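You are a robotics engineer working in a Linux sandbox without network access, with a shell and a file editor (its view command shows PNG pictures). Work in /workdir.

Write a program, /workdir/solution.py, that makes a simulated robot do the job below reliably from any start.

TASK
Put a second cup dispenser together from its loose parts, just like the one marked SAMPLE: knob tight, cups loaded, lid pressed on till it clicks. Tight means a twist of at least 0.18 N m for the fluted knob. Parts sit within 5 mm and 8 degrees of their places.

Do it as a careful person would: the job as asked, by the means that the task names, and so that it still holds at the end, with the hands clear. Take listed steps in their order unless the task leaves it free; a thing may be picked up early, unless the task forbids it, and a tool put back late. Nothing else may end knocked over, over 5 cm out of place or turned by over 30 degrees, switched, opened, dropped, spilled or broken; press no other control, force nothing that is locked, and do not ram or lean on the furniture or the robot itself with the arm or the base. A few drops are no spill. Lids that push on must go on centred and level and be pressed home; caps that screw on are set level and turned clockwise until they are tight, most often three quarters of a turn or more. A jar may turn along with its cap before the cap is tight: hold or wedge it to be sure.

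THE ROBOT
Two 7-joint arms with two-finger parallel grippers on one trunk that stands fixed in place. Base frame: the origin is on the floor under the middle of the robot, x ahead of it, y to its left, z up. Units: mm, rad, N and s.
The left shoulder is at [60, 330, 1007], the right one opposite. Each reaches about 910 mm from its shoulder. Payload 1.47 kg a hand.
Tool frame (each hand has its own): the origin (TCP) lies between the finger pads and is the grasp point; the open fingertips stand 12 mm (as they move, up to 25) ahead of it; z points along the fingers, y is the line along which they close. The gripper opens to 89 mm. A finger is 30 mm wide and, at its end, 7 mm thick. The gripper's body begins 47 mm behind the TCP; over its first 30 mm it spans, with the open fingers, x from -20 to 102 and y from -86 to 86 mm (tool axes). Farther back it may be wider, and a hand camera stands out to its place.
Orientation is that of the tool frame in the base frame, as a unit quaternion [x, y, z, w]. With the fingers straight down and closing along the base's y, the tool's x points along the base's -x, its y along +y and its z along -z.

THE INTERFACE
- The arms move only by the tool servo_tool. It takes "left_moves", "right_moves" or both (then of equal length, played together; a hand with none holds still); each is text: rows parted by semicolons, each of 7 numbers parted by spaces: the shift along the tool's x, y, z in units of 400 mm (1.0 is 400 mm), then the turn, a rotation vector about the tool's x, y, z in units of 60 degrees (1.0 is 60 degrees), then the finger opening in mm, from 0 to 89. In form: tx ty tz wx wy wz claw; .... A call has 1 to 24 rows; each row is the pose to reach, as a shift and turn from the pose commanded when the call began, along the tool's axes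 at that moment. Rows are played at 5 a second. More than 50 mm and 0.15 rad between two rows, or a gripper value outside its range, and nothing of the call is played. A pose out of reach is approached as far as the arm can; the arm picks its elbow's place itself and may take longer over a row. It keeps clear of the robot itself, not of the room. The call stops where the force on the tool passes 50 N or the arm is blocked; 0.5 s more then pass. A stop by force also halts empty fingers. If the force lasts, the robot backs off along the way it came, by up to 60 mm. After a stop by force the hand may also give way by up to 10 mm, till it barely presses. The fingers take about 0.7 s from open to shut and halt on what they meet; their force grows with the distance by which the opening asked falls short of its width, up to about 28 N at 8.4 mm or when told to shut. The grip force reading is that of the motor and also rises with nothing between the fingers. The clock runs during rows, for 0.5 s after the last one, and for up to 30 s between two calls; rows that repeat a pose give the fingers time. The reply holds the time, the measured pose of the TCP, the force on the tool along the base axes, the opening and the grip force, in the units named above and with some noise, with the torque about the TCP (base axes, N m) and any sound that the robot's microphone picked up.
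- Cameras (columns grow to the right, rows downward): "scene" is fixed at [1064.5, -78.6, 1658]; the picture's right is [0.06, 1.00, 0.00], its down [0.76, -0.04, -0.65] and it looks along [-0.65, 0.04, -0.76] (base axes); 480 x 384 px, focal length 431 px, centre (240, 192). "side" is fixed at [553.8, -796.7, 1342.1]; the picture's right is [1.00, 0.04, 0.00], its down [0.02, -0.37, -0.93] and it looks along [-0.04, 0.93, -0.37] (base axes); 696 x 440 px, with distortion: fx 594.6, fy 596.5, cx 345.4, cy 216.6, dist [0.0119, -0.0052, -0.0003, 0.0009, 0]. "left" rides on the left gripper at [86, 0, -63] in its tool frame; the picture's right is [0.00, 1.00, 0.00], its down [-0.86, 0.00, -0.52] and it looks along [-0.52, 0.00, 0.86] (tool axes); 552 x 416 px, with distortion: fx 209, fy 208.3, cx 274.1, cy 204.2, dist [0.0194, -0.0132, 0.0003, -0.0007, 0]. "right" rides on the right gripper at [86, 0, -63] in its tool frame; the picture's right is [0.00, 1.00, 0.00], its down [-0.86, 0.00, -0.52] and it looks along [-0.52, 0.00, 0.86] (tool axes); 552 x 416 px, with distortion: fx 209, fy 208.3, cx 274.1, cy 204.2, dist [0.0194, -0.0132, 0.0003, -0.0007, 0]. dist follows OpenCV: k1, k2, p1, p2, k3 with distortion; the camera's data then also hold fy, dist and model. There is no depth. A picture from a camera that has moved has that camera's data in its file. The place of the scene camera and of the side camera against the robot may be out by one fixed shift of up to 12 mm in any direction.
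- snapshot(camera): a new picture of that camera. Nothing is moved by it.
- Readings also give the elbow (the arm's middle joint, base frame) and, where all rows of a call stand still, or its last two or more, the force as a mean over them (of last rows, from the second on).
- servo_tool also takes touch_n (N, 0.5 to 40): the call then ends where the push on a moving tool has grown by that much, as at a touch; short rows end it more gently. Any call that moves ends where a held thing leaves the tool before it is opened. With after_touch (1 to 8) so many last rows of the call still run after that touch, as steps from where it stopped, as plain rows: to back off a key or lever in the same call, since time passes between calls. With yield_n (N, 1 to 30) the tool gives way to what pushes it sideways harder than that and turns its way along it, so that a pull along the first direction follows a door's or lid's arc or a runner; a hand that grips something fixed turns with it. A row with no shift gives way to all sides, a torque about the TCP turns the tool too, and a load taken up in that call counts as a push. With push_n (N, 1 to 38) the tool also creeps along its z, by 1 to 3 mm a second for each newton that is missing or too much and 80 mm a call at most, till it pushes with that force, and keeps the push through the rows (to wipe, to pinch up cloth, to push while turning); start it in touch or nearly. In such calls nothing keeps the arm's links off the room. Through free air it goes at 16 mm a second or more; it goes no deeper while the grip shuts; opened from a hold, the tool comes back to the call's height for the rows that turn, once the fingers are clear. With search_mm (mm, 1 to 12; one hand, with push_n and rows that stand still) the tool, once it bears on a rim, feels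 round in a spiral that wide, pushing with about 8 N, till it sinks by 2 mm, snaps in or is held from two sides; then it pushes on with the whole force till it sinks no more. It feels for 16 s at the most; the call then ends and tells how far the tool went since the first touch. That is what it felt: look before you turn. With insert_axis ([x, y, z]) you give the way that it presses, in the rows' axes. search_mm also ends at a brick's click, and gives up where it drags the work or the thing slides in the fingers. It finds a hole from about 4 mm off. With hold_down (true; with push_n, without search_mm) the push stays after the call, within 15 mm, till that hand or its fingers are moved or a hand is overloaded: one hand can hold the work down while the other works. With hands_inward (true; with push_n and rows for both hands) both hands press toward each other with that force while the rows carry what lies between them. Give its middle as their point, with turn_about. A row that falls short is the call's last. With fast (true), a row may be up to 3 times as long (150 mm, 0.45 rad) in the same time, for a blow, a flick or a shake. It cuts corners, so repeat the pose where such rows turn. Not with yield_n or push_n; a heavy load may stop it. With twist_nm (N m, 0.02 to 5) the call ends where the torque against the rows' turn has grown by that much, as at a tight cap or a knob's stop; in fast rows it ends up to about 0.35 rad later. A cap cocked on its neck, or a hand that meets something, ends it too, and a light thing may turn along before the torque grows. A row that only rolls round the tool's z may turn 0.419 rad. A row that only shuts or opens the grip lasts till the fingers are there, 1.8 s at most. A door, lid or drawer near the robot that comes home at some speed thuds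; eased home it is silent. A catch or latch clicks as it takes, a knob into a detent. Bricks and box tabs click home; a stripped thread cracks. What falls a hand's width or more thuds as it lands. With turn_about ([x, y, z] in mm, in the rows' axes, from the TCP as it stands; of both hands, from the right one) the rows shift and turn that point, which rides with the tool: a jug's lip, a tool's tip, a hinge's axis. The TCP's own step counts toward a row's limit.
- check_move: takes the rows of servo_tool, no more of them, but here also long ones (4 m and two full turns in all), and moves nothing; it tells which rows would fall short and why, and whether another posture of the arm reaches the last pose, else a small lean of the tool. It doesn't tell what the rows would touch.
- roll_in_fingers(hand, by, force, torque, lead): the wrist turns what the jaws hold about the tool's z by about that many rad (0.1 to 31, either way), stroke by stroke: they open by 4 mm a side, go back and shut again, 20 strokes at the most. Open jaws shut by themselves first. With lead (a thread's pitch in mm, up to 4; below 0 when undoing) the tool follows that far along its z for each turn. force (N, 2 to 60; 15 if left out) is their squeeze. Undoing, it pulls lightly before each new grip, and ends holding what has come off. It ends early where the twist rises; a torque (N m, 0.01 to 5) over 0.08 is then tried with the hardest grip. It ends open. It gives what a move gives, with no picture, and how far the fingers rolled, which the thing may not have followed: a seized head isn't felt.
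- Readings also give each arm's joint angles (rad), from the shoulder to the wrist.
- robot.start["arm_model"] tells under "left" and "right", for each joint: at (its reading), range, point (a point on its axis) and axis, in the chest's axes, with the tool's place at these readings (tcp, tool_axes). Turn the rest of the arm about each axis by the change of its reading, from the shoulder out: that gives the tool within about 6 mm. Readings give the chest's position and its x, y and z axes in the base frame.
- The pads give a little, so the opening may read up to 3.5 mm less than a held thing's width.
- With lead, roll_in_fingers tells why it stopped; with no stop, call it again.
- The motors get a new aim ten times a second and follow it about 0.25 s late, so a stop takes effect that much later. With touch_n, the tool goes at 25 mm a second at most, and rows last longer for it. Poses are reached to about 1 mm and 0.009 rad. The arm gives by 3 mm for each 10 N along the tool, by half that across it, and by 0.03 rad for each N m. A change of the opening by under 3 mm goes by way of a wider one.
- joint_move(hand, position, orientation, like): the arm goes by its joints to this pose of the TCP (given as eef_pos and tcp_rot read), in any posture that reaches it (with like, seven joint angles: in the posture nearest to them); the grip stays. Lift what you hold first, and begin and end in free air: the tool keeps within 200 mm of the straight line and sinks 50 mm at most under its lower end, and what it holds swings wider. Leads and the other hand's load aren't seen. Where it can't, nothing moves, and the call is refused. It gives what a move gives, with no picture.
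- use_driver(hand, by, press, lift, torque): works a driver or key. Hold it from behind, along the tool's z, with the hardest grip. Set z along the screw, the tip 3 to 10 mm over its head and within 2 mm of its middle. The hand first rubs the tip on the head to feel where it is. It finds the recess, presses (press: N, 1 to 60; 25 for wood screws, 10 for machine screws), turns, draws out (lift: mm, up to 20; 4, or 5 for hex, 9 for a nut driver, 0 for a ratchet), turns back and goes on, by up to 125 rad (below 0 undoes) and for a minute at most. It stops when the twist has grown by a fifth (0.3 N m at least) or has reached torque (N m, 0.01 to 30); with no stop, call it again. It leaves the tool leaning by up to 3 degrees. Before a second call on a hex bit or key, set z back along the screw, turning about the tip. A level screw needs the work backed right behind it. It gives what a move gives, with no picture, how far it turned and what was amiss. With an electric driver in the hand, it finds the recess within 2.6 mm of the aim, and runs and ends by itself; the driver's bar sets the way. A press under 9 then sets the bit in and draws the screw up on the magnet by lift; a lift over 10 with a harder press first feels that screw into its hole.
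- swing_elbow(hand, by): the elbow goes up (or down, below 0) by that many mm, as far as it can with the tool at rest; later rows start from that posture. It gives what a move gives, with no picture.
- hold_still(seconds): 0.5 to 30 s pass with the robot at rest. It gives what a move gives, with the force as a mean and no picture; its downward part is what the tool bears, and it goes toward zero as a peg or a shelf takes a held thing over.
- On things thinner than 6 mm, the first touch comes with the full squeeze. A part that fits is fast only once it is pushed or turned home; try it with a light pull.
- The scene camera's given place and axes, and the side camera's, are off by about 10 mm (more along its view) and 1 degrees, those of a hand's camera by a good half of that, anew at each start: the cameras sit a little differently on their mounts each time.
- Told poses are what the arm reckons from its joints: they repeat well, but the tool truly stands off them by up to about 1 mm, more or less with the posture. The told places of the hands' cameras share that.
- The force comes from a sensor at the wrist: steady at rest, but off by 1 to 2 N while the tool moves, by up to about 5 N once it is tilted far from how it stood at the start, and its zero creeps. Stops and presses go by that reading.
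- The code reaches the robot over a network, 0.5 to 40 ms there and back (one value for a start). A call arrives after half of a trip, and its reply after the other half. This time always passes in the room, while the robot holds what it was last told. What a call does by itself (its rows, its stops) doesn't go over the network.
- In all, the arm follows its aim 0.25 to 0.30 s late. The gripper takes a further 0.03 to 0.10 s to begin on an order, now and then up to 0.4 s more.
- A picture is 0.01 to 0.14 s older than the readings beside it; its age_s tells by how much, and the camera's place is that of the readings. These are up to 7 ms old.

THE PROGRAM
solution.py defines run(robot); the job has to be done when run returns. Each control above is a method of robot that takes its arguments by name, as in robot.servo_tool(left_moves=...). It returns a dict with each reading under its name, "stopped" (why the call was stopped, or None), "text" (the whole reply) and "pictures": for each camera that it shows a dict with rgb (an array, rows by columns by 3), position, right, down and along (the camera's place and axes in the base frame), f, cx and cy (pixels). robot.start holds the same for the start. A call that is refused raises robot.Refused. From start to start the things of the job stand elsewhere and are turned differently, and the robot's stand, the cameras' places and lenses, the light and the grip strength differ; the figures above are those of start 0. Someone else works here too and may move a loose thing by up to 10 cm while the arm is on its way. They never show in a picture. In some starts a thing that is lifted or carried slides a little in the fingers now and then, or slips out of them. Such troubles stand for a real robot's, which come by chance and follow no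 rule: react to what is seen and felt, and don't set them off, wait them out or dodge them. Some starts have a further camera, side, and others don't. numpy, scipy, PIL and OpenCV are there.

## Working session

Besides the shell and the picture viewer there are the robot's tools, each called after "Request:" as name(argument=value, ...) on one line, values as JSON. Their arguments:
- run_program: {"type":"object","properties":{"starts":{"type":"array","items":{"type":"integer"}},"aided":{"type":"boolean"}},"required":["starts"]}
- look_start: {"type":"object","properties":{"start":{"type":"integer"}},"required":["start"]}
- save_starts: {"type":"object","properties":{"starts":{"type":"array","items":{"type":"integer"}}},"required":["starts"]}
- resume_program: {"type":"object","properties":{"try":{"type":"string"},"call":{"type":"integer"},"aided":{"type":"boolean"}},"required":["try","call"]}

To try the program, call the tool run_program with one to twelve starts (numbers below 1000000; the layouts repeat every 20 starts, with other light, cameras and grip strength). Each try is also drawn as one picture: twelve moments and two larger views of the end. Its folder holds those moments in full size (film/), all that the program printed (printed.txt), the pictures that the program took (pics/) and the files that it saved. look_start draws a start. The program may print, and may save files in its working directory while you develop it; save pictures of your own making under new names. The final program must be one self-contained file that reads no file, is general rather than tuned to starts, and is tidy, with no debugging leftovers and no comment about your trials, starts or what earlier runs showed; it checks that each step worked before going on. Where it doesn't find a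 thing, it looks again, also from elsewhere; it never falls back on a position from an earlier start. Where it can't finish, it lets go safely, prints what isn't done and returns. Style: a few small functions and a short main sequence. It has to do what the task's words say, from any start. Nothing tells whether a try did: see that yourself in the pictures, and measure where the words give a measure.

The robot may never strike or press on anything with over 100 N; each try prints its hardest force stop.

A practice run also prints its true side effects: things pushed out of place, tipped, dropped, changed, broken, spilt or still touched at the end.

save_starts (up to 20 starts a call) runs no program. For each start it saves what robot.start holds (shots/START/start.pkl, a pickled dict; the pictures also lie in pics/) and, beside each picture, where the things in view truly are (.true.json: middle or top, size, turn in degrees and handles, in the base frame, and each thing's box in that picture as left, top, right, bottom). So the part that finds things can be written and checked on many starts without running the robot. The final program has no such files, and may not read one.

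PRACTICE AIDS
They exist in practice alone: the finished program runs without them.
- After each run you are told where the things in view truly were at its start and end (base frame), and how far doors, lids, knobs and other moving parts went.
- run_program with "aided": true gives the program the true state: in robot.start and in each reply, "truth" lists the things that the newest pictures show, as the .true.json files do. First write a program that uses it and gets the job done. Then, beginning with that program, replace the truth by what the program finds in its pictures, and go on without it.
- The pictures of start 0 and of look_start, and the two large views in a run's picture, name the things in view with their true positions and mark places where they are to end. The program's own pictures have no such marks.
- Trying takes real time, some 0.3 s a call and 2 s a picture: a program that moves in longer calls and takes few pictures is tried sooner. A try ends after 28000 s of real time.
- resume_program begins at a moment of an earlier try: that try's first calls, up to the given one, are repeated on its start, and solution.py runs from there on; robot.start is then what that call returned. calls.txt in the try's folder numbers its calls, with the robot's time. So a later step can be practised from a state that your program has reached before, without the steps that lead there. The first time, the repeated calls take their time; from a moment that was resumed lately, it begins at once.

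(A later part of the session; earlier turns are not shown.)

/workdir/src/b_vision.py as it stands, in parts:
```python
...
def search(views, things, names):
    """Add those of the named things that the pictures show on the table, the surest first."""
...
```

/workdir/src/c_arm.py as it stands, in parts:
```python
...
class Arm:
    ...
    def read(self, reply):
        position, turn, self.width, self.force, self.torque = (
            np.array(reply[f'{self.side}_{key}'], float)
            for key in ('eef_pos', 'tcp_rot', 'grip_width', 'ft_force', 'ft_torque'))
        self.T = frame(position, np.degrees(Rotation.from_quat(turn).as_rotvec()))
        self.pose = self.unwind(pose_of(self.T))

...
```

View /workdir/runs/015_start52/film.png

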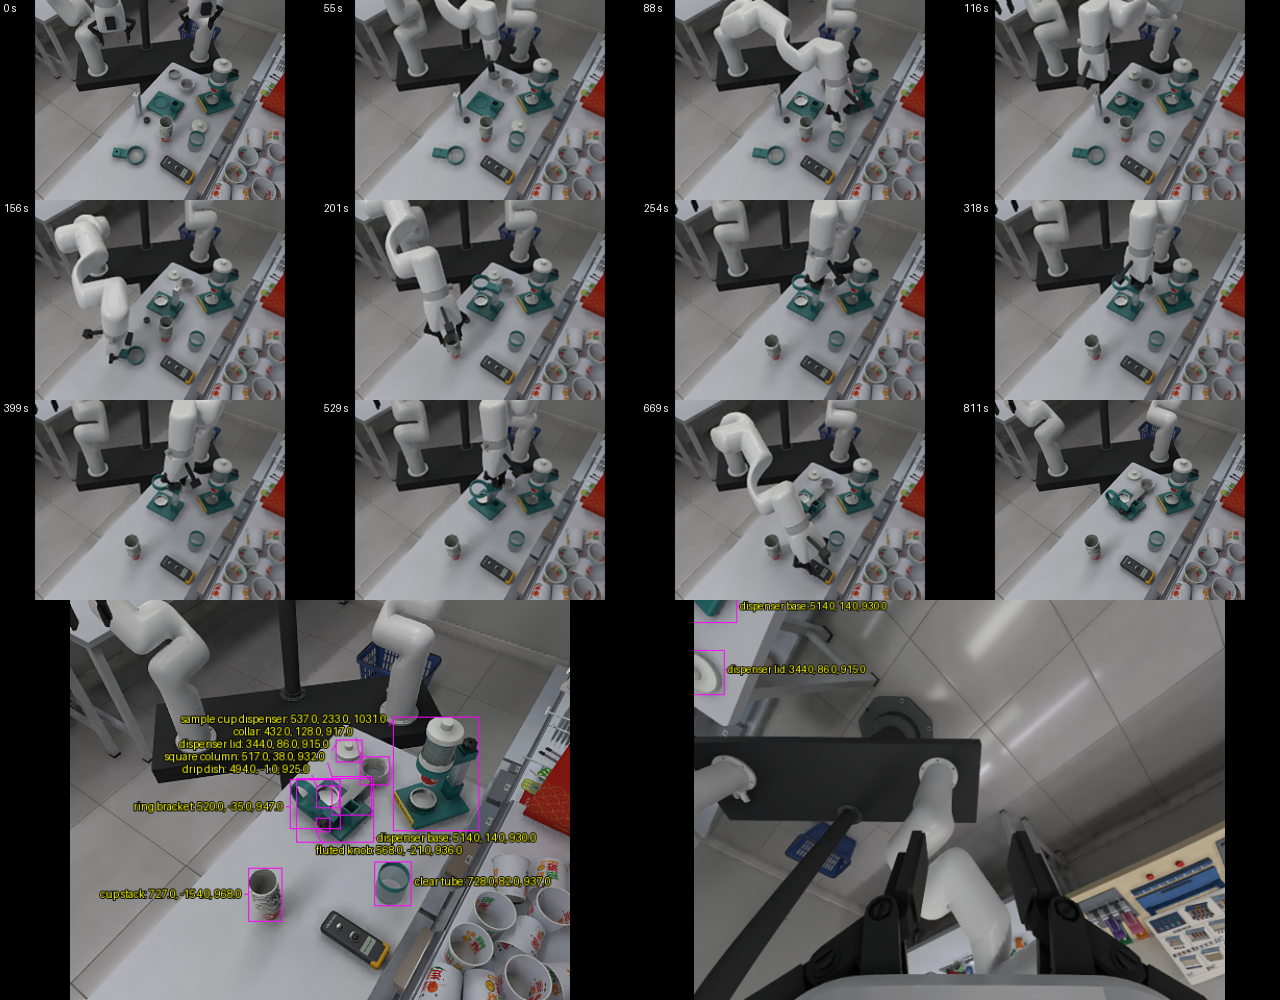

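```bash
cd /workdir && for s in 45 46 47 48 49 50 51 52 53 54 55 56; do echo "== $s $(grep "TAKE \['knob" runs/015_start$s/dev.txt | tail -1 | cut -c1-140)"; python - <<EOF
import re
L=open('runs/015_start$s/dev.txt').read().split('\n')
k=[i for i,l in enumerate(L) if ' tight ' in l]
if k:
    k=k[0]; j=max(i for i in range(k) if 'twist_nm' in L[i])
    out=[]
    for l in L[j:k]:
        m=re.search(r'\[\s*(\S+)\s+(\S+)\s+(\S+)\s+(\S+)\s+(\S+)\s*\] F \[(.*)\] Tz (\S+) w (\S+)',l)
        out.append(f'{float(m[4]):.0f}:{m[7]}/{m[8]}')
    print(' '.join(out)); print(L[k], '|', [l for l in L[k:k+6] if 'confirm' in l or 'done' in l])
EOF
done
```

```text
== 45  75  622 TAKE ['knob'] left [385. -33. 928. -60.   0.] [ 532.  -10. 1101.   32.    0.] gap 12.0 cost 42
15:-0.11/26.4 15:-0.01/41.6 15:-0.01/26.4 12:0.12/26.4 9:0.15/26.4 6:0.16/26.4 3:0.2/26.4 -0:0.23/26.4 -3:0.27/26.4
173 1030 tight 24 0.28 | ['177 1040 confirm base 5 like 0.40 moved [ 0.3  0.6 -0.1] err [0.7 0.9]', '177 1040 done knob 0.33']
== 46  79  612 TAKE ['knob'] left [375.  70. 928.   0.   0.] [ 572.   63. 1101.   30.    0.] gap 15.3 cost 38
14:-0.08/26.4 14:0.0/42.4 14:0.0/26.4 11:0.12/26.4 7:0.11/26.4 5:0.15/26.4 2:0.15/26.4 -2:0.21/26.4 -4:0.23/26.4 -7:0.25/26.4 -11:0.27/26.4
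179 1041 tight 24 0.27 | ['182 1047 confirm base 5 like 0.41 moved [ 0.6  3.  -4.2] err [0.1 0.2]', '182 1047 done knob 0.29']
== 47  61  568 TAKE ['knob'] right [553. 157. 930.  45.  10.] [ 599.  -13. 1103.   90.   10.] gap 19.6 cost 33
74:-0.09/26.4 75:-0.01/41.6 74:0.0/26.4 71:0.07/26.4 69:0.1/26.4 65:0.16/26.4 62:0.18/26.4 60:0.19/26.4 57:0.25/26.4 53:0.26/26.4
159  967 tight 24 0.26 | ['162  972 confirm base 5 like 0.36 moved [-0.3  0.1 -0.2] err [ 0.  -0.1]', '162  972 done knob 0.38']
== 48  61  569 TAKE ['knob'] right [324.  22. 930.  60.  10.] [ 572.  -10. 1103.  105.   10.] gap 19.6 cost 36
100:-0.07/28.3 100:0.02/42.3 100:0.01/28.3 97:0.09/28.3 94:0.11/28.3 91:0.11/28.3 88:0.11/28.3 85:0.22/28.3 82:0.15/28.3 79:0.15/28.0 76:0.1/28.0 73:0.11/27.7 70:0.08/27.2 67:0.01/26.9 64:0.11/26.3 61:0.2/26.3 58:0.25/26.3 55:0.15/26.3
167  973 tight 24 0.24 | ['170  980 confirm base 5 like 0.44 moved [-0.9  3.2 -3.1] err [-1.  1.]', '170  980 done knob 0.38']
== 49 102  708 TAKE ['knob'] left [536. -66. 928.  30.   0.] [ 606.   97. 1101.   44.    0.] gap 19.0 cost 35
37:-0.15/26.4 38:0.0/41.7 37:0.0/26.4 35:0.2/26.4 31:0.19/26.4 28:0.22/26.4 25:0.22/26.4 22:0.29/26.4
199 1095 tight 24 0.29 | ['202 1103 confirm base 5 like 0.38 moved [ 0.  -0.1 -0.5] err [-0.2 -0.6]', '202 1103 done knob 0.33']
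== 50  78  606 TAKE ['knob'] left [344. 139. 928. -30.   0.] [ 536.   28. 1101.   30.    0.] gap 19.2 cost 30
26:-0.04/27.6 26:0.0/41.6 26:-0.01/27.6 24:0.15/27.6 20:0.16/27.6 17:0.2/27.6 14:0.19/27.6 11:0.2/27.6 8:0.25/27.6
176  966 tight 24 0.26 | ['180  973 confirm base 5 like 0.38 moved [-2.1  5.1 -4.3] err [-0.3 -0.5]', '180  973 done knob 0.33']
== 51  90  685 TAKE ['knob'] left [ 401.   72.  930. -105.   10.] [ 434.    7. 1103.   18.   10.] gap 16.7 cost 49
7:-0.18/26.2 8:-0.01/41.6 7:-0.02/26.2 4:0.14/26.2 1:0.16/26.2 -2:0.16/26.2 -5:0.16/26.2 -8:0.1/26.2 -11:0.09/26.2 -14:0.09/26.2 -17:0.1/26.2 -20:0.15/26.2 -23:0.18/26.2 -26:0.35/26.2
193 1104 tight 24 0.37 | ['196 1110 confirm base 5 like 0.09 moved [ 1.5  8.5 -8.3] err [12.5 -3. ]', '196 1110 done knob 0.31']
== 52 332 1718 TAKE ['knob'] right [777. -54. 931.  15.  20.] [ 554.   37. 1104.  111.   20.] gap 10.5 cost 74
22:-0.07/28.1 22:0.0/42.1 22:-0.01/28.1 20:0.09/28.1 16:0.12/28.1 13:0.07/27.7 10:0.06/27.7 7:0.02/27.3 4:0.02/26.5 1:0.13/26.5 -2:0.15/26.5 -4:0.18/26.5 -8:0.18/26.5 -11:0.16/26.1 -14:0.08/26.1 -17:0.16/26.1 -20:0.15/26.1 -22:0.22/26.1 -26:0.26/26.1
201 1084 tight 24 0.27 | ['204 1091 confirm base 5 like 0.20 moved [ 2.  15.4 -2.6] err [-1.1 -0.4]']
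== 53  81  681 TAKE ['knob'] right [613.   1. 930.  30.  10.] [ 532. -121. 1103.   86.   10.] gap 19.3 cost 35
79:-0.1/28.4 79:0.0/42.1 79:0.01/28.1 76:0.14/28.1 73:0.18/28.1 70:0.16/28.1 67:0.21/28.1 64:0.23/28.4 61:0.2/28.4 58:0.22/28.4 55:0.2/28.4 52:0.19/28.4 49:0.15/28.1 46:0.13/27.5 43:0.06/27.5 40:-0.03/26.7 37:0.01/26.5 34:0.2/26.5 31:0.1/26.5 27:0.03/26.5 25:0.27/25.9
199 1142 tight 24 0.26 | ['203 1149 confirm base 5 like 0.28 moved [ 2.2 13.3 -1.4] err [-0.3  0.7]']
== 54  81  640 TAKE ['knob'] left [274.  89. 928. -75.   0.] [ 448.   40. 1101.   30.    0.] gap 18.9 cost 36
-59:0.02/26.5 -14:0.02/41.6 -14:0.06/26.5 -17:0.14/26.5 -20:0.13/26.5 -24:0.18/26.5 -26:0.2/26.5 -29:0.28/26.5 -32:0.27/26.5 -35:0.3/26.5 -38:0.29/26.5 -42:0.17/26.5
178 1031 tight 23 0.24 | ['181 1037 confirm base 5 like 0.40 moved [-3.   5.7 -4.6] err [0.5 0.8]', '181 1037 done knob 0.38']
== 55  62  577 TAKE ['knob'] right [437.  73. 930.  -0.  10.] [ 598.  -13. 1103.   90.   10.] gap 19.6 cost 38
81:-0.14/26.5 81:0.0/41.5 81:0.0/26.5 78:0.12/26.5 74:0.14/26.5 72:0.17/26.5 69:0.19/26.5 66:0.26/26.5
158  975 tight 24 0.26 | ['161  982 confirm base 5 like 0.41 moved [-0.   1.2 -0.6] err [-0.9 -0.4]', '161  982 done knob 0.39']
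== 56 249 1310 TAKE ['knob'] right [785.  20. 932.  45.  30.] [368. 161. 932.  60.  30.] gap 11.8 cost 30
94:-0.13/26.4 94:0.01/41.6 94:-0.01/26.4 91:0.11/26.4 87:0.13/26.4 85:0.11/26.4 82:0.11/26.4 78:0.16/26.4 76:0.2/26.4 73:0.21/26.4 69:0.16/26.4 67:0.26/26.4
172  989 tight 24 0.27 | ['175  997 confirm base 5 like 0.29 moved [ 1.4 14.3 -2.1] err [-0.   0.3]']
```

```bash
cd /workdir && for s in 49 51 54; do echo "== $s"; grep -B9 -A3 SETBACK runs/015_start$s/dev.txt | cut -c1-250; grep 'survey' runs/015_start$s/dev.txt | cut -c1-330; done
```

```text
== 49
 46  526 route right [[248.0, -400.0, 1270.0, -0.0, 0.0], [649.0, -24.0, 1115.0, 50.0, 20.0], [649.0, -24.0, 1115.0, 50.0, 20.0]] gap 56.0 37.0
 47  530       r t=128.5 n=16 [ 648.9  -23.  1113.5   49.4   19.7] F [-0.6, -0.1, 0.8] Tz -0.02 w 46.4   
 48  532 confirm column 1 like 0.48 moved [-0.7  0.4  0.7] err [-1.2 -0.5]
 49  533       r t=129.7 n=2 [ 648.2  -23.4 1098.3   50.3   20.1] F [-0.2, 0.2, 0.3] Tz 0.0 w 46.4   
 50  534 confirm column 1 like 0.44 moved [0.6 0.  0.4] err [-0.9  0. ]
 51  535       r t=130.8 n=2 [ 648.2  -23.4 1098.1   50.7   20.1] F [-0.5, 0.3, 0.5] Tz -0.02 w 46.4   
 52  538       r t=134.2 n=14 [ 648.3  -23.7 1033.9   50.4   20. ] F [-0.4, 0.4, 0.5] Tz -0.02 w 46.4 {'touch_n': 6}  
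 53  540       r t=135.6 n=1 [ 648.3  -23.7 1034.2   50.3   20. ] F [-0.2, 0.5, 0.7] Tz -0.02 w 21.9   
 54  542       r t=137.6 n=6 [ 648.   -23.7 1115.2   50.3   20. ] F [-0.4, 0.1, 0.5] Tz -0.02 w 0.0  stopped in row 6 (right hand): the held thing left the tool; the commanded pose is now the 
 54  542 SETBACK the column slipped out of the fingers
 55  543       l t=138.5 n=1 [ 250.5  399.9 1270.7   -0.1   -0. ] F [-0.1, 0.1, -0.1] Tz 0.0 w 49.1   
 55  543 route right [[648.0, -24.0, 1115.0, 50.0, 20.0], [250.0, -400.0, 1270.0, -0.0, 0.0], [250.0, -400.0, 1270.0, -0.0, 0.0]] gap 161.0 139.0
 56  547       r t=142.4 n=16 [ 249.6 -399.7 1270.8   -0.1    0.1] F [-0.3, 0.1, -0.1] Tz -0.01 w 0.0   
 11  367 survey sample:[-2.8 -1.  -0. ]0.8 base:[-0.6 -0.4 -0. ]0.1 bracket:[ 0.2 -1.4  0. ]-0.2 tube:[ 0.8 -0.6  0. ] knob:[-0.4 -1.2 -0. ] cups:[-0.2 -0.9  0. ] lid:[-0.3 -0.6 -0. ] column:[-0.5 -0.2  0. ]-1.5 dish:[-0.5 -0.8  0. ] collar:[-0.4 -0.3 -0. ] [array([ 1.4,  0.2,  7.9,  1. , -0.3,  0.5]), array([-1.6,  0.8, -6. ,  
 66  586 survey sample:[-2.8 -1.  -0. ]0.8 base:[-0.4 -1.3 -0. ]-0.3 bracket:[ 0.5 -2.5  0. ]0.7 tube:[ 1.  -1.4  0. ] knob:[-0.3 -1.9 -0. ] cups:[ 0.1 -1.6  0. ] collar:[ 1.  -1.4 -0. ] dish:[ 0.6 -1.2 -0. ] lid:[-0.7 -1.5  0. ] column:[ 0.1 -1.5  0. ]-1.6 [array([ 1.4,  0.2,  7.9,  1. , -0.3,  0.5]), array([-1.6,  0.8, -6. ,  
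== 51
 10  333 route left [[249.0, 400.0, 1269.0, 0.0, 0.0], [410.0, 137.0, 991.0, -45.0, 10.0], [410.0, 137.0, 991.0, -45.0, 10.0]] gap 86.0 49.0
 11  360       l t=53.3 n=12 [409.4 137.6 989.  -44.9   9.6] F [0.2, 0.4, -0.4] Tz -0.03 w 81.9   
 12  363 confirm dish 1 like 0.44 moved [-0.   0.6 -0. ] err [ 0.3 -0.5]
 13  364       l t=54.6 n=3 [409.4 138.  956.2 -45.   10.1] F [0.2, 0.4, 0.1] Tz -0.02 w 81.9   
 14  367 confirm dish 1 like 0.47 moved [-0.3  0.2 -0. ] err [-0.  -0.3]
 15  368       l t=55.7 n=2 [409.4 138.1 955.3 -45.   10.1] F [0.3, 0.4, 0.0] Tz -0.03 w 81.9   
 16  370       l t=57.5 n=6 [409.6 138.4 930.2 -45.4  10.1] F [0.3, 0.5, 0.2] Tz -0.03 w 81.9 {'touch_n': 6}  
 17  373       l t=59.1 n=1 [409.7 138.5 930.2 -45.4  10.1] F [0.4, 0.6, 0.3] Tz -0.02 w 57.9   
 18  376       l t=61.3 n=4 [409.3 139.2 990.7 -45.4  10.1] F [0.3, 0.2, 0.2] Tz -0.03 w 0.0  stopped in row 4 (left hand): the held thing left the tool; the commanded pose is now the  
 18  376 SETBACK the dish slipped out of the fingers
 18  378 route left [[409.0, 139.0, 991.0, -45.0, 10.0], [250.0, 400.0, 1270.0, 0.0, 0.0], [250.0, 400.0, 1270.0, 0.0, 0.0]] gap 87.0 55.0
 19  381       l t=64.4 n=12 [ 249.5  400.3 1269.5   -0.2    0.1] F [-0.2, 0.0, 0.0] Tz -0.01 w 0.0   
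 19  382 route left [[250.0, 400.0, 1270.0, -0.0, 0.0], [370.0, 260.0, 1250.0, -90.0, 30.0], [370.0, 260.0, 1250.0, -90.0, 30.0]] gap 265.0 265.0
--
201 1128       l t=422.0 n=2 [498.6 132.  967.1 -30.   20.2] F [0.1, 0.6, -0.3] Tz -0.05 w 89.0   
202 1130       l t=423.7 n=6 [497.3 132.2 943.9 -30.1  19.7] F [0.1, 0.8, -0.5] Tz -0.05 w 89.0 {'touch_n': 6}  
203 1132       l t=425.4 n=1 [497.6 132.1 944.1 -30.1  19.8] F [0.3, 0.6, 2.0] Tz -0.05 w 67.5   
204 1135       l t=426.7 n=4 [ 497.7  133.1 1003.5  -30.1   19.8] F [0.2, 0.6, -0.6] Tz -0.05 w 67.5   
204 1135 route left [[498.0, 133.0, 1214.0, -30.0, 20.0], [434.0, -44.0, 1214.0, -71.0, 20.0], [434.0, -44.0, 1142.0, -71.0, 20.0]] gap 32.0 13.0
205 1141       l t=430.7 n=16 [ 434.3  -44.1 1142.9  -71.    19.9] F [0.1, 0.2, -0.2] Tz -0.02 w 67.5   
206 1143 look, held collar true-est [ 0.6 -0.  -0.8]
206 1146 grip collar [0.1 0.1 0.8 0. ] 238 [-0.1  0.2  1.3 -0.4] 260 
206 1146 confirm base 5 like 0.10 moved [-1.3 11.8 -9.2] err [ 9.4 -6.1]
206 1146 SETBACK the base is not where it was
206 1147 route left [[434.0, -44.0, 1215.0, -71.0, 20.0], [497.0, 132.0, 1215.0, -30.0, 20.0], [497.0, 132.0, 1005.0, -30.0, 20.0]] gap 32.0 13.0
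207 1158       l t=438.1 n=16 [ 497.8  131.9 1005.   -30.4   19.7] F [0.2, 0.7, -0.5] Tz -0.05 w 67.2   
208 1159 look, held collar true-est [-2.5  2.2 -2.2]
 10  318 survey base:[ 1. -1. -0.]0.3 sample:[ 0.7 -1.1 -0. ]1.2 knob:[-0.4 -0.4 -0. ] tube:[ 1.1 -2.1  0. ] bracket:[-0.1 -2.  -0. ]-0.1 cups:[ 0.2 -0.9  0. ] column:[-0.2 -1.1 -0. ]-0.7 lid:[-0.1 -1.3 -0. ] dish:[ 0.3 -1.1 -0. ] collar:[ 0.5 -0.2 -0. ] [array([ 0.3, -3.6,  3.9,  0.4, -0.4,  0.2]), array([ 1.9,  1. , -1.6, -0.3
 29  441 survey base:[ 0.6 -1.4 -0. ]0.1 knob:[-0.  -0.3 -0. ] tube:[ 0.9 -1.7  0. ] bracket:[ 0.1 -1.9  0. ]0.1 cups:[ 0.2 -1.   0. ] column:[-0.3 -0.6 -0. ]-0.3 lid:[ 0.2 -1.4 -0. ] collar:[-0.1 -0.  -0. ] dish:[-0.1 -1.6  0. ] [array([ 0.3, -3.6,  3.9,  0.4, -0.4,  0.2]), array([ 1.9,  1. , -1.6, -0.3, -0.6,  0.1])]
225 1226 survey sample:[ 0.7 -1.1 -0. ]1.2 tube:[ 0.6 -2.1  0. ] cups:[-0.1 -1.1  0. ] lid:[ 0.1 -1.8 -0. ] collar:[ 0.  -0.6 -0. ] base:[ 0.5 -0.8 -0. ]0.1 dish:[ 0.3  0.  -0. ] column:[-0.2 -1.4 -0. ]0.1 bracket:[-0.1 -1.3 -0. ]0.1 knob:[-0.2 -1.4 -0. ] [array([ 0.3, -3.6,  3.9,  0.4, -0.4,  0.2]), array([ 1.9,  1. , -1.6, -0.
== 54
 44  512 route left [[446.0, 40.0, 1130.0, 0.0, 10.0], [306.0, -182.0, 1130.0, -100.0, 10.0], [306.0, -182.0, 990.0, -100.0, 10.0]] gap 32.0 32.0
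 45  520       l t=108.3 n=21 [ 305.6 -181.8  990.3  -99.7   10.1] F [-0.5, -0.4, 0.4] Tz 0.01 w 53.6   
 46  522 confirm bracket 1 like 0.51 moved [0.1 1.  0. ] err [0.4 0.2]
 47  523       l t=109.8 n=3 [ 307.7 -181.8  958.5  -99.7   10.1] F [-0.3, -0.5, 0.4] Tz 0.0 w 53.6   
 48  525 confirm bracket 1 like 0.52 moved [-0.5  0.  -0. ] err [0.5 0.7]
 49  526       l t=111.2 n=2 [ 307.7 -182.   958.8  -99.7   10.1] F [-0.3, -0.6, 0.4] Tz 0.01 w 53.6   
 50  528       l t=113.1 n=7 [ 306.9 -180.2  929.2  -99.7   10.2] F [-0.7, -0.5, 0.4] Tz 0.03 w 53.6 {'touch_n': 6}  
 51  529       l t=114.2 n=1 [ 307.  -180.4  930.4  -99.7   10.1] F [-0.9, -0.8, 0.0] Tz 0.02 w 30.4   
 52  531       l t=115.6 n=4 [ 307.  -180.9  990.   -99.7   10. ] F [-0.5, -0.6, 0.7] Tz 0.02 w 0.0   
 52  531 SETBACK the bracket slipped out of the fingers
 52  532 route left [[307.0, -181.0, 990.0, -100.0, 10.0], [250.0, 400.0, 1270.0, -0.0, 0.0], [250.0, 400.0, 1270.0, -0.0, 0.0]] gap 101.0 76.0
 53  533       l t=116.5 n=18 [ 307.4 -180.8  992.   -99.7   10.2] F [-0.6, -0.2, 1.6] Tz 0.01 w 0.0  stopped in row 1 (left hand): the held thing left the tool; the commanded pose is now the  
 53  533 SETBACK the left arm was stopped in row 1 (left hand): the held thing left the tool; the commanded pose is now the measured one
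 53  533 route left [[307.0, -181.0, 992.0, -100.0, 10.0], [250.0, 400.0, 1270.0, -0.0, 0.0], [250.0, 400.0, 1270.0, -0.0, 0.0]] gap 103.0 77.0
 54  537       l t=120.8 n=18 [ 250.8  399.  1270.1   -0.1   -0.1] F [-0.7, -0.7, 0.4] Tz 0.0 w 0.0   
 54  537 route left [[251.0, 399.0, 1270.0, -0.0, -0.0], [450.0, 130.0, 1250.0, -90.0, 30.0], [450.0, 130.0, 1250.0, -90.0, 30.0]] gap 82.0 79.0
 10  383 survey base:[ 0.8  2.  -0. ]-0.1 sample:[ 1.   0.4 -0. ]-0.3 knob:[ 0.1  0.5 -0. ] bracket:[-0.6  0.5 -0. ]0.3 tube:[ 0.1 -0.3  0. ] cups:[-0.3  0.7 -0. ] lid:[ 0.1  0.3 -0. ] column:[-0.3  0.3  0. ]1.0 dish:[-0.   1.5 -0. ] collar:[ 0.7  0.2 -0. ] [array([-6.1,  1.1,  4.7, -0.1, -0. , -0. ]), array([ 2.8, -0. , -7.7,  
 64  574 survey base:[ 0.3  0.5 -0. ]-0.0 sample:[ 1.   0.4 -0. ]-0.3 knob:[ 0.4  0.3 -0. ] tube:[-0.2 -1.   0. ] cups:[-0.2  0.3 -0. ] lid:[ 0.5 -0.1 -0. ] collar:[ 0.9 -0.1 -0. ] dish:[ 1.3  1.5 -0. ] column:[ 0.3  0.5 -0. ]-0.0 bracket:[ 0.2 -0.2  0. ]-0.8 [array([-6.1,  1.1,  4.7, -0.1, -0. , -0. ]), array([ 2.8, -0. , -7.7,
```

```bash
cd /workdir && cat > my/stats.py <<'EOF'
import sys,re,glob,collections
import numpy as np
S=collections.defaultdict(list)
for f in sorted(sum([glob.glob(f'runs/{r}*/dev.txt') for r in sys.argv[1:]],[])):
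    L=open(f).read().split('\n'); s=f.split('start')[1].split('/')[0]
    for i,l in enumerate(L):
        m=re.search(r'confirm (\w+) (\d+) like (\S+) moved \[(.*?)\](?: err \[(.*)\])?',l)
        if m:
            ctx='post' if re.search(' done |does not show',L[i+1]) else 'aim' if ' grip ' in L[i-1] else 'hover' if re.search(r' t=',L[i-1]) and not re.search('confirm|survey',L[i+1]) else 'survey'
            e=np.hypot(*map(float,m[5].split())) if m[5] else 0
            S[ctx,m[1],m[2]].append((float(m[3]),s,round(e,1)))
        m=re.search(r' done (\w+) (\S+)',l)
        if m: S['done',m[1],''].append((float(m[2]),s,0))
        m=re.search(r' inserted (\w+) (\S+)',l)
        if m: S['ins',m[1],''].append((float(m[2]),s,0))
for k in sorted(S):
    v=sorted(S[k]); print(k,len(v),'med',v[len(v)//2][0],'low',v[:4],'max',v[-1][0],'maxerr',max(x[2] for x in v if x[0]>=.25) if k[0] not in('done','ins') and v[-1][0]>=.25 else '')
EOF
python my/stats.py 015; grep -h "SLID" -B1 runs/015_start56/dev.txt | cut -c1-200; grep -A14 "grip knob.*SLID" runs/015_start56/dev.txt | cut -c1-200
```

```text
('aim', 'base', '1') 12 med 0.35 low [(0.28, '46', np.float64(1.1)), (0.29, '51', np.float64(1.5)), (0.3, '56', np.float64(0.9)), (0.33, '52', np.float64(0.6))] max 0.39 maxerr 1.5
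('aim', 'base', '2') 14 med 0.44 low [(0.39, '48', np.float64(0.4)), (0.4, '51', np.float64(0.0)), (0.4, '56', np.float64(1.9)), (0.41, '51', np.float64(0.6))] max 0.46 maxerr 1.9
('aim', 'base', '3') 12 med 0.43 low [(0.38, '51', np.float64(2.0)), (0.39, '53', np.float64(1.2)), (0.41, '48', np.float64(0.7)), (0.42, '46', np.float64(0.6))] max 0.47 maxerr 2.0
('aim', 'base', '4') 17 med 0.4 low [(0.14, '52', np.float64(0.7)), (0.15, '56', np.float64(0.3)), (0.18, '52', np.float64(0.3)), (0.18, '52', np.float64(0.7))] max 0.47 maxerr 1.6
('aim', 'base', '5') 11 med 0.4 low [(0.1, '51', np.float64(11.2)), (0.36, '46', np.float64(0.6)), (0.37, '45', np.float64(0.6)), (0.39, '50', np.float64(0.6))] max 0.42 maxerr 1.5
('aim', 'base', '6') 10 med 0.36 low [(0.32, '53', np.float64(1.0)), (0.33, '51', np.float64(1.3)), (0.33, '55', np.float64(0.3)), (0.34, '45', np.float64(0.2))] max 0.41 maxerr 1.3
('aim', 'base', '7') 10 med 0.37 low [(0.33, '53', np.float64(1.9)), (0.34, '49', np.float64(0.7)), (0.35, '54', np.float64(0.5)), (0.36, '46', np.float64(1.4))] max 0.42 maxerr 2.4
('aim', 'base', '8') 10 med 0.38 low [(0.32, '54', np.float64(0.9)), (0.35, '46', np.float64(0.8)), (0.36, '45', np.float64(1.2)), (0.38, '47', np.float64(0.9))] max 0.41 maxerr 1.7
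('done', 'bracket', '') 12 med 0.4 low [(0.24, '56', 0), (0.3, '45', 0), (0.34, '50', 0), (0.35, '46', 0)] max 0.56 maxerr 
('done', 'collar', '') 10 med 0.38 low [(0.33, '53', 0), (0.35, '46', 0), (0.35, '51', 0), (0.37, '47', 0)] max 0.47 maxerr 
('done', 'column', '') 12 med 0.49 low [(0.36, '45', 0), (0.37, '56', 0), (0.42, '48', 0), (0.42, '50', 0)] max 0.58 maxerr 
('done', 'cups', '') 10 med 0.32 low [(0.17, '45', 0), (0.19, '49', 0), (0.24, '50', 0), (0.25, '46', 0)] max 0.37 maxerr 
('done', 'dish', '') 12 med 0.49 low [(0.33, '48', 0), (0.33, '56', 0), (0.37, '46', 0), (0.47, '45', 0)] max 0.57 maxerr 
('done', 'knob', '') 10 med 0.33 low [(0.29, '46', 0), (0.29, '53', 0), (0.31, '51', 0), (0.33, '45', 0)] max 0.39 maxerr 
('done', 'lid', '') 10 med 0.42 low [(0.36, '48', 0), (0.38, '45', 0), (0.38, '50', 0), (0.39, '49', 0)] max 0.53 maxerr 
('done', 'tube', '') 10 med 0.43 low [(0.35, '46', 0), (0.36, '51', 0), (0.37, '48', 0), (0.38, '53', 0)] max 0.46 maxerr 
('hover', 'base', '5') 2 med 0.44 low [(0.43, '53', np.float64(1.1)), (0.44, '53', np.float64(1.5))] max 0.44 maxerr 1.5
('hover', 'bracket', '1') 26 med 0.53 low [(0.35, '47', np.float64(1.2)), (0.45, '45', np.float64(0.8)), (0.46, '47', np.float64(1.2)), (0.46, '50', np.float64(1.1))] max 0.59 maxerr 1.7
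('hover', 'collar', '1') 23 med 0.35 low [(0.02, '47', np.float64(50.0)), (0.3, '47', np.float64(0.9)), (0.31, '53', np.float64(1.1)), (0.32, '47', np.float64(0.8))] max 0.4 maxerr 1.6
('hover', 'column', '1') 26 med 0.5 low [(0.33, '50', np.float64(0.6)), (0.34, '50', np.float64(0.5)), (0.4, '51', np.float64(1.2)), (0.4, '51', np.float64(1.3))] max 0.61 maxerr 1.3
('hover', 'cups', '1') 22 med 0.4 low [(0.28, '45', np.float64(1.1)), (0.31, '45', np.float64(0.8)), (0.34, '47', np.float64(0.7)), (0.37, '49', np.float64(0.6))] max 0.5 maxerr 1.5
('hover', 'dish', '1') 26 med 0.46 low [(0.36, '52', np.float64(0.4)), (0.37, '45', np.float64(0.6)), (0.39, '51', np.float64(1.8)), (0.4, '50', np.float64(0.4))] max 0.56 maxerr 1.8
('hover', 'knob', '1') 36 med 0.47 low [(0.05, '56', np.float64(301.5)), (0.06, '52', np.float64(258.6)), (0.08, '52', np.float64(260.8)), (0.09, '52', np.float64(260.4))] max 0.56 maxerr 1.4
('hover', 'lid', '1') 32 med 0.56 low [(0.37, '54', np.float64(0.6)), (0.44, '45', np.float64(1.6)), (0.44, '55', np.float64(0.4)), (0.45, '45', np.float64(1.1))] max 0.74 maxerr 2.6
('hover', 'tube', '1') 20 med 0.55 low [(0.41, '48', np.float64(0.7)), (0.46, '46', np.float64(0.5)), (0.47, '46', np.float64(0.3)), (0.47, '53', np.float64(1.3))] max 0.57 maxerr 2.1
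('ins', 'bracket', '') 12 med 0.7 low [(0.2, '53', 0), (0.4, '49', 0), (0.6, '46', 0), (0.6, '48', 0)] max 2.4 maxerr 
('ins', 'collar', '') 10 med -0.2 low [(-0.7, '48', 0), (-0.5, '55', 0), (-0.4, '47', 0), (-0.3, '54', 0)] max 0.5 maxerr 
('ins', 'column', '') 14 med 0.8 low [(0.1, '56', 0), (0.3, '50', 0), (0.5, '48', 0), (0.6, '52', 0)] max 18.4 maxerr 
('ins', 'cups', '') 10 med -11.8 low [(-12.8, '55', 0), (-12.6, '50', 0), (-12.6, '51', 0), (-12.1, '49', 0)] max -11.3 maxerr 
('ins', 'dish', '') 12 med 0.2 low [(0.0, '46', 0), (-0.0, '48', 0), (0.0, '54', 0), (-0.0, '55', 0)] max 1.1 maxerr 
('ins', 'knob', '') 17 med 0.0 low [(-12.5, '56', 0), (-0.7, '56', 0), (-0.5, '54', 0), (-0.4, '53', 0)] max 6.9 maxerr 
('ins', 'lid', '') 10 med -1.4 low [(-2.1, '48', 0), (-1.9, '50', 0), (-1.8, '53', 0), (-1.6, '46', 0)] max -0.9 maxerr 
('ins', 'tube', '') 10 med 0.8 low [(0.1, '48', 0), (0.3, '53', 0), (0.4, '49', 0), (0.4, '55', 0)] max 1.3 maxerr 
('post', 'base', '2') 12 med 0.36 low [(0.28, '56', np.float64(0.9)), (0.3, '45', np.float64(1.2)), (0.32, '54', np.float64(0.5)), (0.34, '46', np.float64(1.0))] max 0.41 maxerr 1.4
('post', 'base', '3') 12 med 0.41 low [(0.36, '48', np.float64(0.8)), (0.37, '45', np.float64(0.9)), (0.38, '47', np.float64(0.9)), (0.39, '54', np.float64(0.1))] max 0.47 maxerr 1.2
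('post', 'base', '4') 12 med 0.4 low [(0.34, '45', np.float64(0.3)), (0.34, '50', np.float64(0.6)), (0.34, '54', np.float64(0.9)), (0.35, '56', np.float64(0.4))] max 0.47 maxerr 2.1
('post', 'base', '5') 13 med 0.38 low [(0.09, '51', np.float64(12.9)), (0.2, '52', np.float64(1.2)), (0.28, '53', np.float64(0.8)), (0.29, '56', np.float64(0.3))] max 0.44 maxerr 1.4
('post', 'base', '6') 10 med 0.36 low [(0.32, '53', np.float64(0.2)), (0.33, '46', np.float64(0.7)), (0.33, '51', np.float64(0.9)), (0.35, '55', np.float64(1.0))] max 0.39 maxerr 1.0
('post', 'base', '7') 10 med 0.36 low [(0.33, '45', np.float64(0.6)), (0.33, '51', np.float64(1.3)), (0.33, '53', np.float64(1.1)), (0.34, '48', np.float64(0.3))] max 0.38 maxerr 1.3
('post', 'base', '8') 10 med 0.31 low [(0.27, '45', np.float64(0.9)), (0.29, '46', np.float64(2.2)), (0.29, '49', np.float64(0.7)), (0.29, '50', np.float64(1.2))] max 0.32 maxerr 2.6
('post', 'base', '9') 10 med 0.34 low [(0.32, '47', np.float64(0.6)), (0.32, '48', np.float64(1.5)), (0.33, '49', np.float64(1.6)), (0.33, '51', np.float64(0.4))] max 0.37 maxerr 1.6
('survey', 'base', '1') 1 med 0.46 low [(0.46, '51', np.float64(1.5))] max 0.46 maxerr 1.5
('survey', 'base', '2') 1 med 0.42 low [(0.42, '49', np.float64(1.4))] max 0.42 maxerr 1.4
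('survey', 'base', '3') 1 med 0.42 low [(0.42, '54', np.float64(0.6))] max 0.42 maxerr 0.6
('survey', 'base', '4') 15 med 0.14 low [(0.11, '52', np.float64(0.4)), (0.11, '52', np.float64(0.4)), (0.11, '52', np.float64(0.6)), (0.11, '52', np.float64(1.3))] max 0.44 maxerr 0.8
('survey', 'base', '5') 2 med 0.43 low [(0.15, '51', np.float64(10.3)), (0.43, '47', np.float64(0.9))] max 0.43 maxerr 0.9
('survey', 'bracket', '1') 2 med 0.47 low [(0.4, '49', np.float64(2.5)), (0.47, '51', np.float64(1.9))] max 0.47 maxerr 2.5
('survey', 'collar', '1') 20 med 0.25 low [(0.03, '47', np.float64(78.9)), (0.21, '56', np.float64(1.0)), (0.21, '56', np.float64(1.9)), (0.22, '56', np.float64(0.6))] max 0.3 maxerr 1.7
('survey', 'column', '1') 1 med 0.43 low [(0.43, '51', np.float64(0.7))] max 0.43 maxerr 0.7
('survey', 'cups', '1') 20 med 0.41 low [(0.3, '56', np.float64(1.6)), (0.31, '56', np.float64(1.3)), (0.33, '51', np.float64(1.0)), (0.33, '56', np.float64(0.8))] max 0.49 maxerr 1.6
('survey', 'knob', '1') 15 med 0.17 low [(0.01, '52', np.float64(62.7)), (0.03, '56', np.float64(17.6)), (0.13, '56', np.float64(255.9)), (0.16, '52', np.float64(217.9))] max 0.64 maxerr 1.9
('survey', 'lid', '1') 20 med 0.49 low [(0.43, '56', np.float64(0.7)), (0.44, '56', np.float64(0.7)), (0.45, '56', np.float64(0.4)), (0.45, '56', np.float64(0.4))] max 0.55 maxerr 1.8
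('survey', 'tube', '1') 20 med 0.52 low [(0.43, '54', np.float64(1.0)), (0.43, '56', np.float64(0.7)), (0.44, '56', np.float64(0.7)), (0.44, '56', np.float64(0.8))] max 0.6 maxerr 2.2
 82  619 look, held knob true-est [  0.4  -1.5 -11.8]
 82  620 grip knob [ 0.1  0.1  0.1 -0. ] 2 [-1.2  0.  11.6 -0.7] 42 SLID
 82  620 grip knob [ 0.1  0.1  0.1 -0. ] 2 [-1.2  0.  11.6 -0.7] 42 SLID
 82  621 confirm base 4 like 0.42 moved [-1.2  0.5 -0.5] err [0.2 0.5]
 83  626       r t=174.2 n=4 [ 478.8  -35.9 1129.1  103.     0.6] F [0.1, 0.1, -0.1] Tz 0.01 w 26.4   
 84  627 look, held knob true-est [-0.1 -0.2  0.4]
 84  628 grip knob [-0.  0. -0. -0.] 43 [-0.2 -0.   0.3 -0.3] 44 
 84  628 target knob [ 479.5  -37.  1073. ] -47.9 base [431.1  16.3 900. ] -47.9
 85  631       r t=175.7 n=2 [ 479.8  -35.9 1122.3  102.3    0.9] F [0.4, 0.0, 0.0] Tz 0.01 w 26.4   
 86  634       r t=177.4 n=7 [ 479.8  -35.8 1111.8  102.3    0.7] F [0.3, -0.1, -0.1] Tz 0.01 w 26.4 {'touch_n': 6} stopped in row 6 (right hand): the force on the tool changed by as much as was asked
 86  634 inserted knob -0.7
 87  636       r t=179.4 n=6 [ 478.8  -37.1 1101.1  102.3    0. ] F [0.1, 0.4, -0.2] Tz 0.01 w 41.6 {'fast': True}  
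 88  639       r t=181.0 n=3 [ 479.8  -37.  1100.3  103.1   -0.1] F [-0.1, 0.3, -0.2] Tz 0.01 w 26.4   
 89  647       r t=184.0 n=12 [ 479.4  -37.3 1100.2   12.5   -0. ] F [0.3, 0.1, 2.6] Tz 0.02 w 26.4 {'twist_nm': 0.12}  
 90  650       r t=185.9 n=6 [ 479.6  -37.  1100.1  102.7    0.3] F [0.0, 0.3, 0.4] Tz 0.02 w 42.4 {'fast': True}  
 91  652       r t=187.4 n=3 [ 479.5  -36.9 1100.3  102.5   -0.2] F [-0.2, 0.5, 0.1] Tz 0.02 w 26.4   
 92  659       r t=190.3 n=12 [ 479.3  -37.4 1100.    12.3    0.1] F [0.2, -0.4, 2.7] Tz 0.03 w 26.4 {'twist_nm': 0.12}  
```

```bash
cd /workdir && cat my/ed.py; python - <<'EOF'
import pickle,numpy as np
for s,n in ((49,'square column'),(51,'drip dish'),(54,'ring bracket')):
    L=pickle.load(open(f'runs/015_start{s}/log.pkl','rb')); last=None
    for l in L:
        for t in l['truth'] or []:
            if t['name']==n and (t['centre'],t['yaw'])!=last and t['foot_top_z'][0]<901: last=(t['centre'],t['yaw']); print(s,l['call'],last)
EOF
grep -B12 -A14 "inserted column 18" runs/015_start5*/dev.txt | cut -c24-220 | head -60
```

```text
def sub(f,a,b,cnt=1):
    s=open(f).read(); assert s.count(a)>=1,(f,a); open(f,'w').write(s.replace(a,b,cnt))
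def between(f,a,b,new):
    s=open(f).read(); i=s.index(a); j=s.index(b,i) if b else len(s); open(f,'w').write(s[:i]+new+s[j:])
A,B,C,D,E,Z=['/workdir/src/'+n+'.py' for n in('a_model','b_vision','c_arm','d_plan','e_job','z_dev')]
49 2 ([653.0, -19.0, 981.0], -39.0)
49 58 ([650.0, -22.0, 981.0], -37.0)
51 2 ([411.0, 137.0, 909.0], 89.0)
51 21 ([412.0, 138.0, 909.0], 89.0)
54 2 ([314.0, -139.0, 912.0], 170.0)
54 56 ([313.0, -143.0, 912.0], 173.0)
t- 56  547       l t=139.0 n=6 [ 441.1 -153.  1113.6  -32.     9.9] F [0.2, 0.4, -2.0] Tz -0.02 w 22.1   
t- 56  548 route left [[441.0, -153.0, 1114.0, -32.0, 10.0], [355.0, 38.0, 1130.0, 3.0, 10.0], [388.0, 6.0, 1130.0, 3.0, 10.0]] gap 141.0 24.0
t- 57  551       l t=141.5 n=9 [ 387.4    6.  1130.6    3.1   10. ] F [0.0, 0.3, -2.2] Tz -0.01 w 22.1   
t- 58  553 look, held column true-est [ 1.   0.2 -0.3]
t- 58  558 grip column [ 0.6 -0.  -0.3 -0. ] 153 [ 1.6 -0.1 -1.1 -0.4] 159 
t- 58  560 confirm base 2 like 0.41 moved [ 0.8  0.6 -0.3] err [ 0.1 -0.6]
t- 59  564       l t=144.8 n=4 [ 431.5    9.4 1104.6    3.     9.9] F [0.2, 0.3, -1.7] Tz -0.01 w 22.1   
t- 60  566 look, held column true-est [ 0.7  0.2 -0.7]
t- 60  567 grip column [ 0.3 -0.  -0.2  0. ] 146 [ 0.3 -0.  -0.8 -1.1] 150 
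t- 60  567 target column [436.    9.3 916. ] 92.8 base [439.4 -62.5 900. ] 92.8
t- 61  570       l t=147.1 n=2 [ 431.7    9.3 1097.7    3.     9.9] F [0.4, 0.2, -1.7] Tz -0.01 w 22.1   
t- 62  574       l t=149.8 n=17 [ 431.5    9.1 1066.1    2.9    9.9] F [0.1, 0.6, -2.0] Tz 0.0 w 22.1 {'touch_n': 6} stopped in row 11 (left hand): the force on the tool changed by as much as was a
t: 62  574 inserted column 18.4
t- 63  577       l t=151.2 n=4 [ 432.7    9.1 1108.3    2.9   10. ] F [0.2, 0.1, -2.2] Tz -0.02 w 22.1   
t- 63  577 route left [[433.0, 9.0, 1178.0, 3.0, 10.0], [387.0, 7.0, 1178.0, 3.0, 10.0], [387.0, 7.0, 1130.0, 3.0, 10.0]] gap 107.0 -3.0
t- 64  580       l t=153.3 n=7 [ 386.4    7.5 1129.5    2.9    9.8] F [0.4, 0.0, -2.3] Tz 0.0 w 22.1   
t- 65  582 look, held column true-est [-0.2  0.6 -2.8]
t- 65  584 grip column [-0.  -0.1 -0.2  0. ] 112 [ 0.1  0.   1.3 -0.4] 160 SLID
t- 65  585 confirm base 2 like 0.40 moved [ 0.6  0.1 -0.2] err [0. 0.]
t- 66  589       l t=156.7 n=4 [ 431.7    8.8 1105.9    2.6   10.3] F [0.5, 0.4, -2.2] Tz -0.02 w 22.1   
t- 67  590 look, held column true-est [-0.4 -0.  -1. ]
t- 67  592 grip column [0.  0.  0.  0.1] 158 [-0.2  0.   0.2  0.3] 159 
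t- 67  592 target column [436.    9.7 916. ] 92.8 base [439.3 -61.9 900. ] 92.7
t- 68  595       l t=159.1 n=2 [ 430.9   10.  1099.2    2.8   10.3] F [0.2, 0.2, -2.0] Tz -0.01 w 22.1   
t- 69  600       l t=162.7 n=17 [ 431.4    9.3 1049.9    2.7   10.3] F [0.5, -0.1, -1.6] Tz 0.01 w 22.1 {'touch_n': 6} stopped in row 15 (left hand): the force on the tool changed by as much as was
t- 69  600 inserted column 0.9
t- 70  601       l t=163.6 n=1 [ 431.4    9.3 1050.     2.7   10.3] F [0.1, 0.3, -0.2] Tz -0.01 w 35.5   
```

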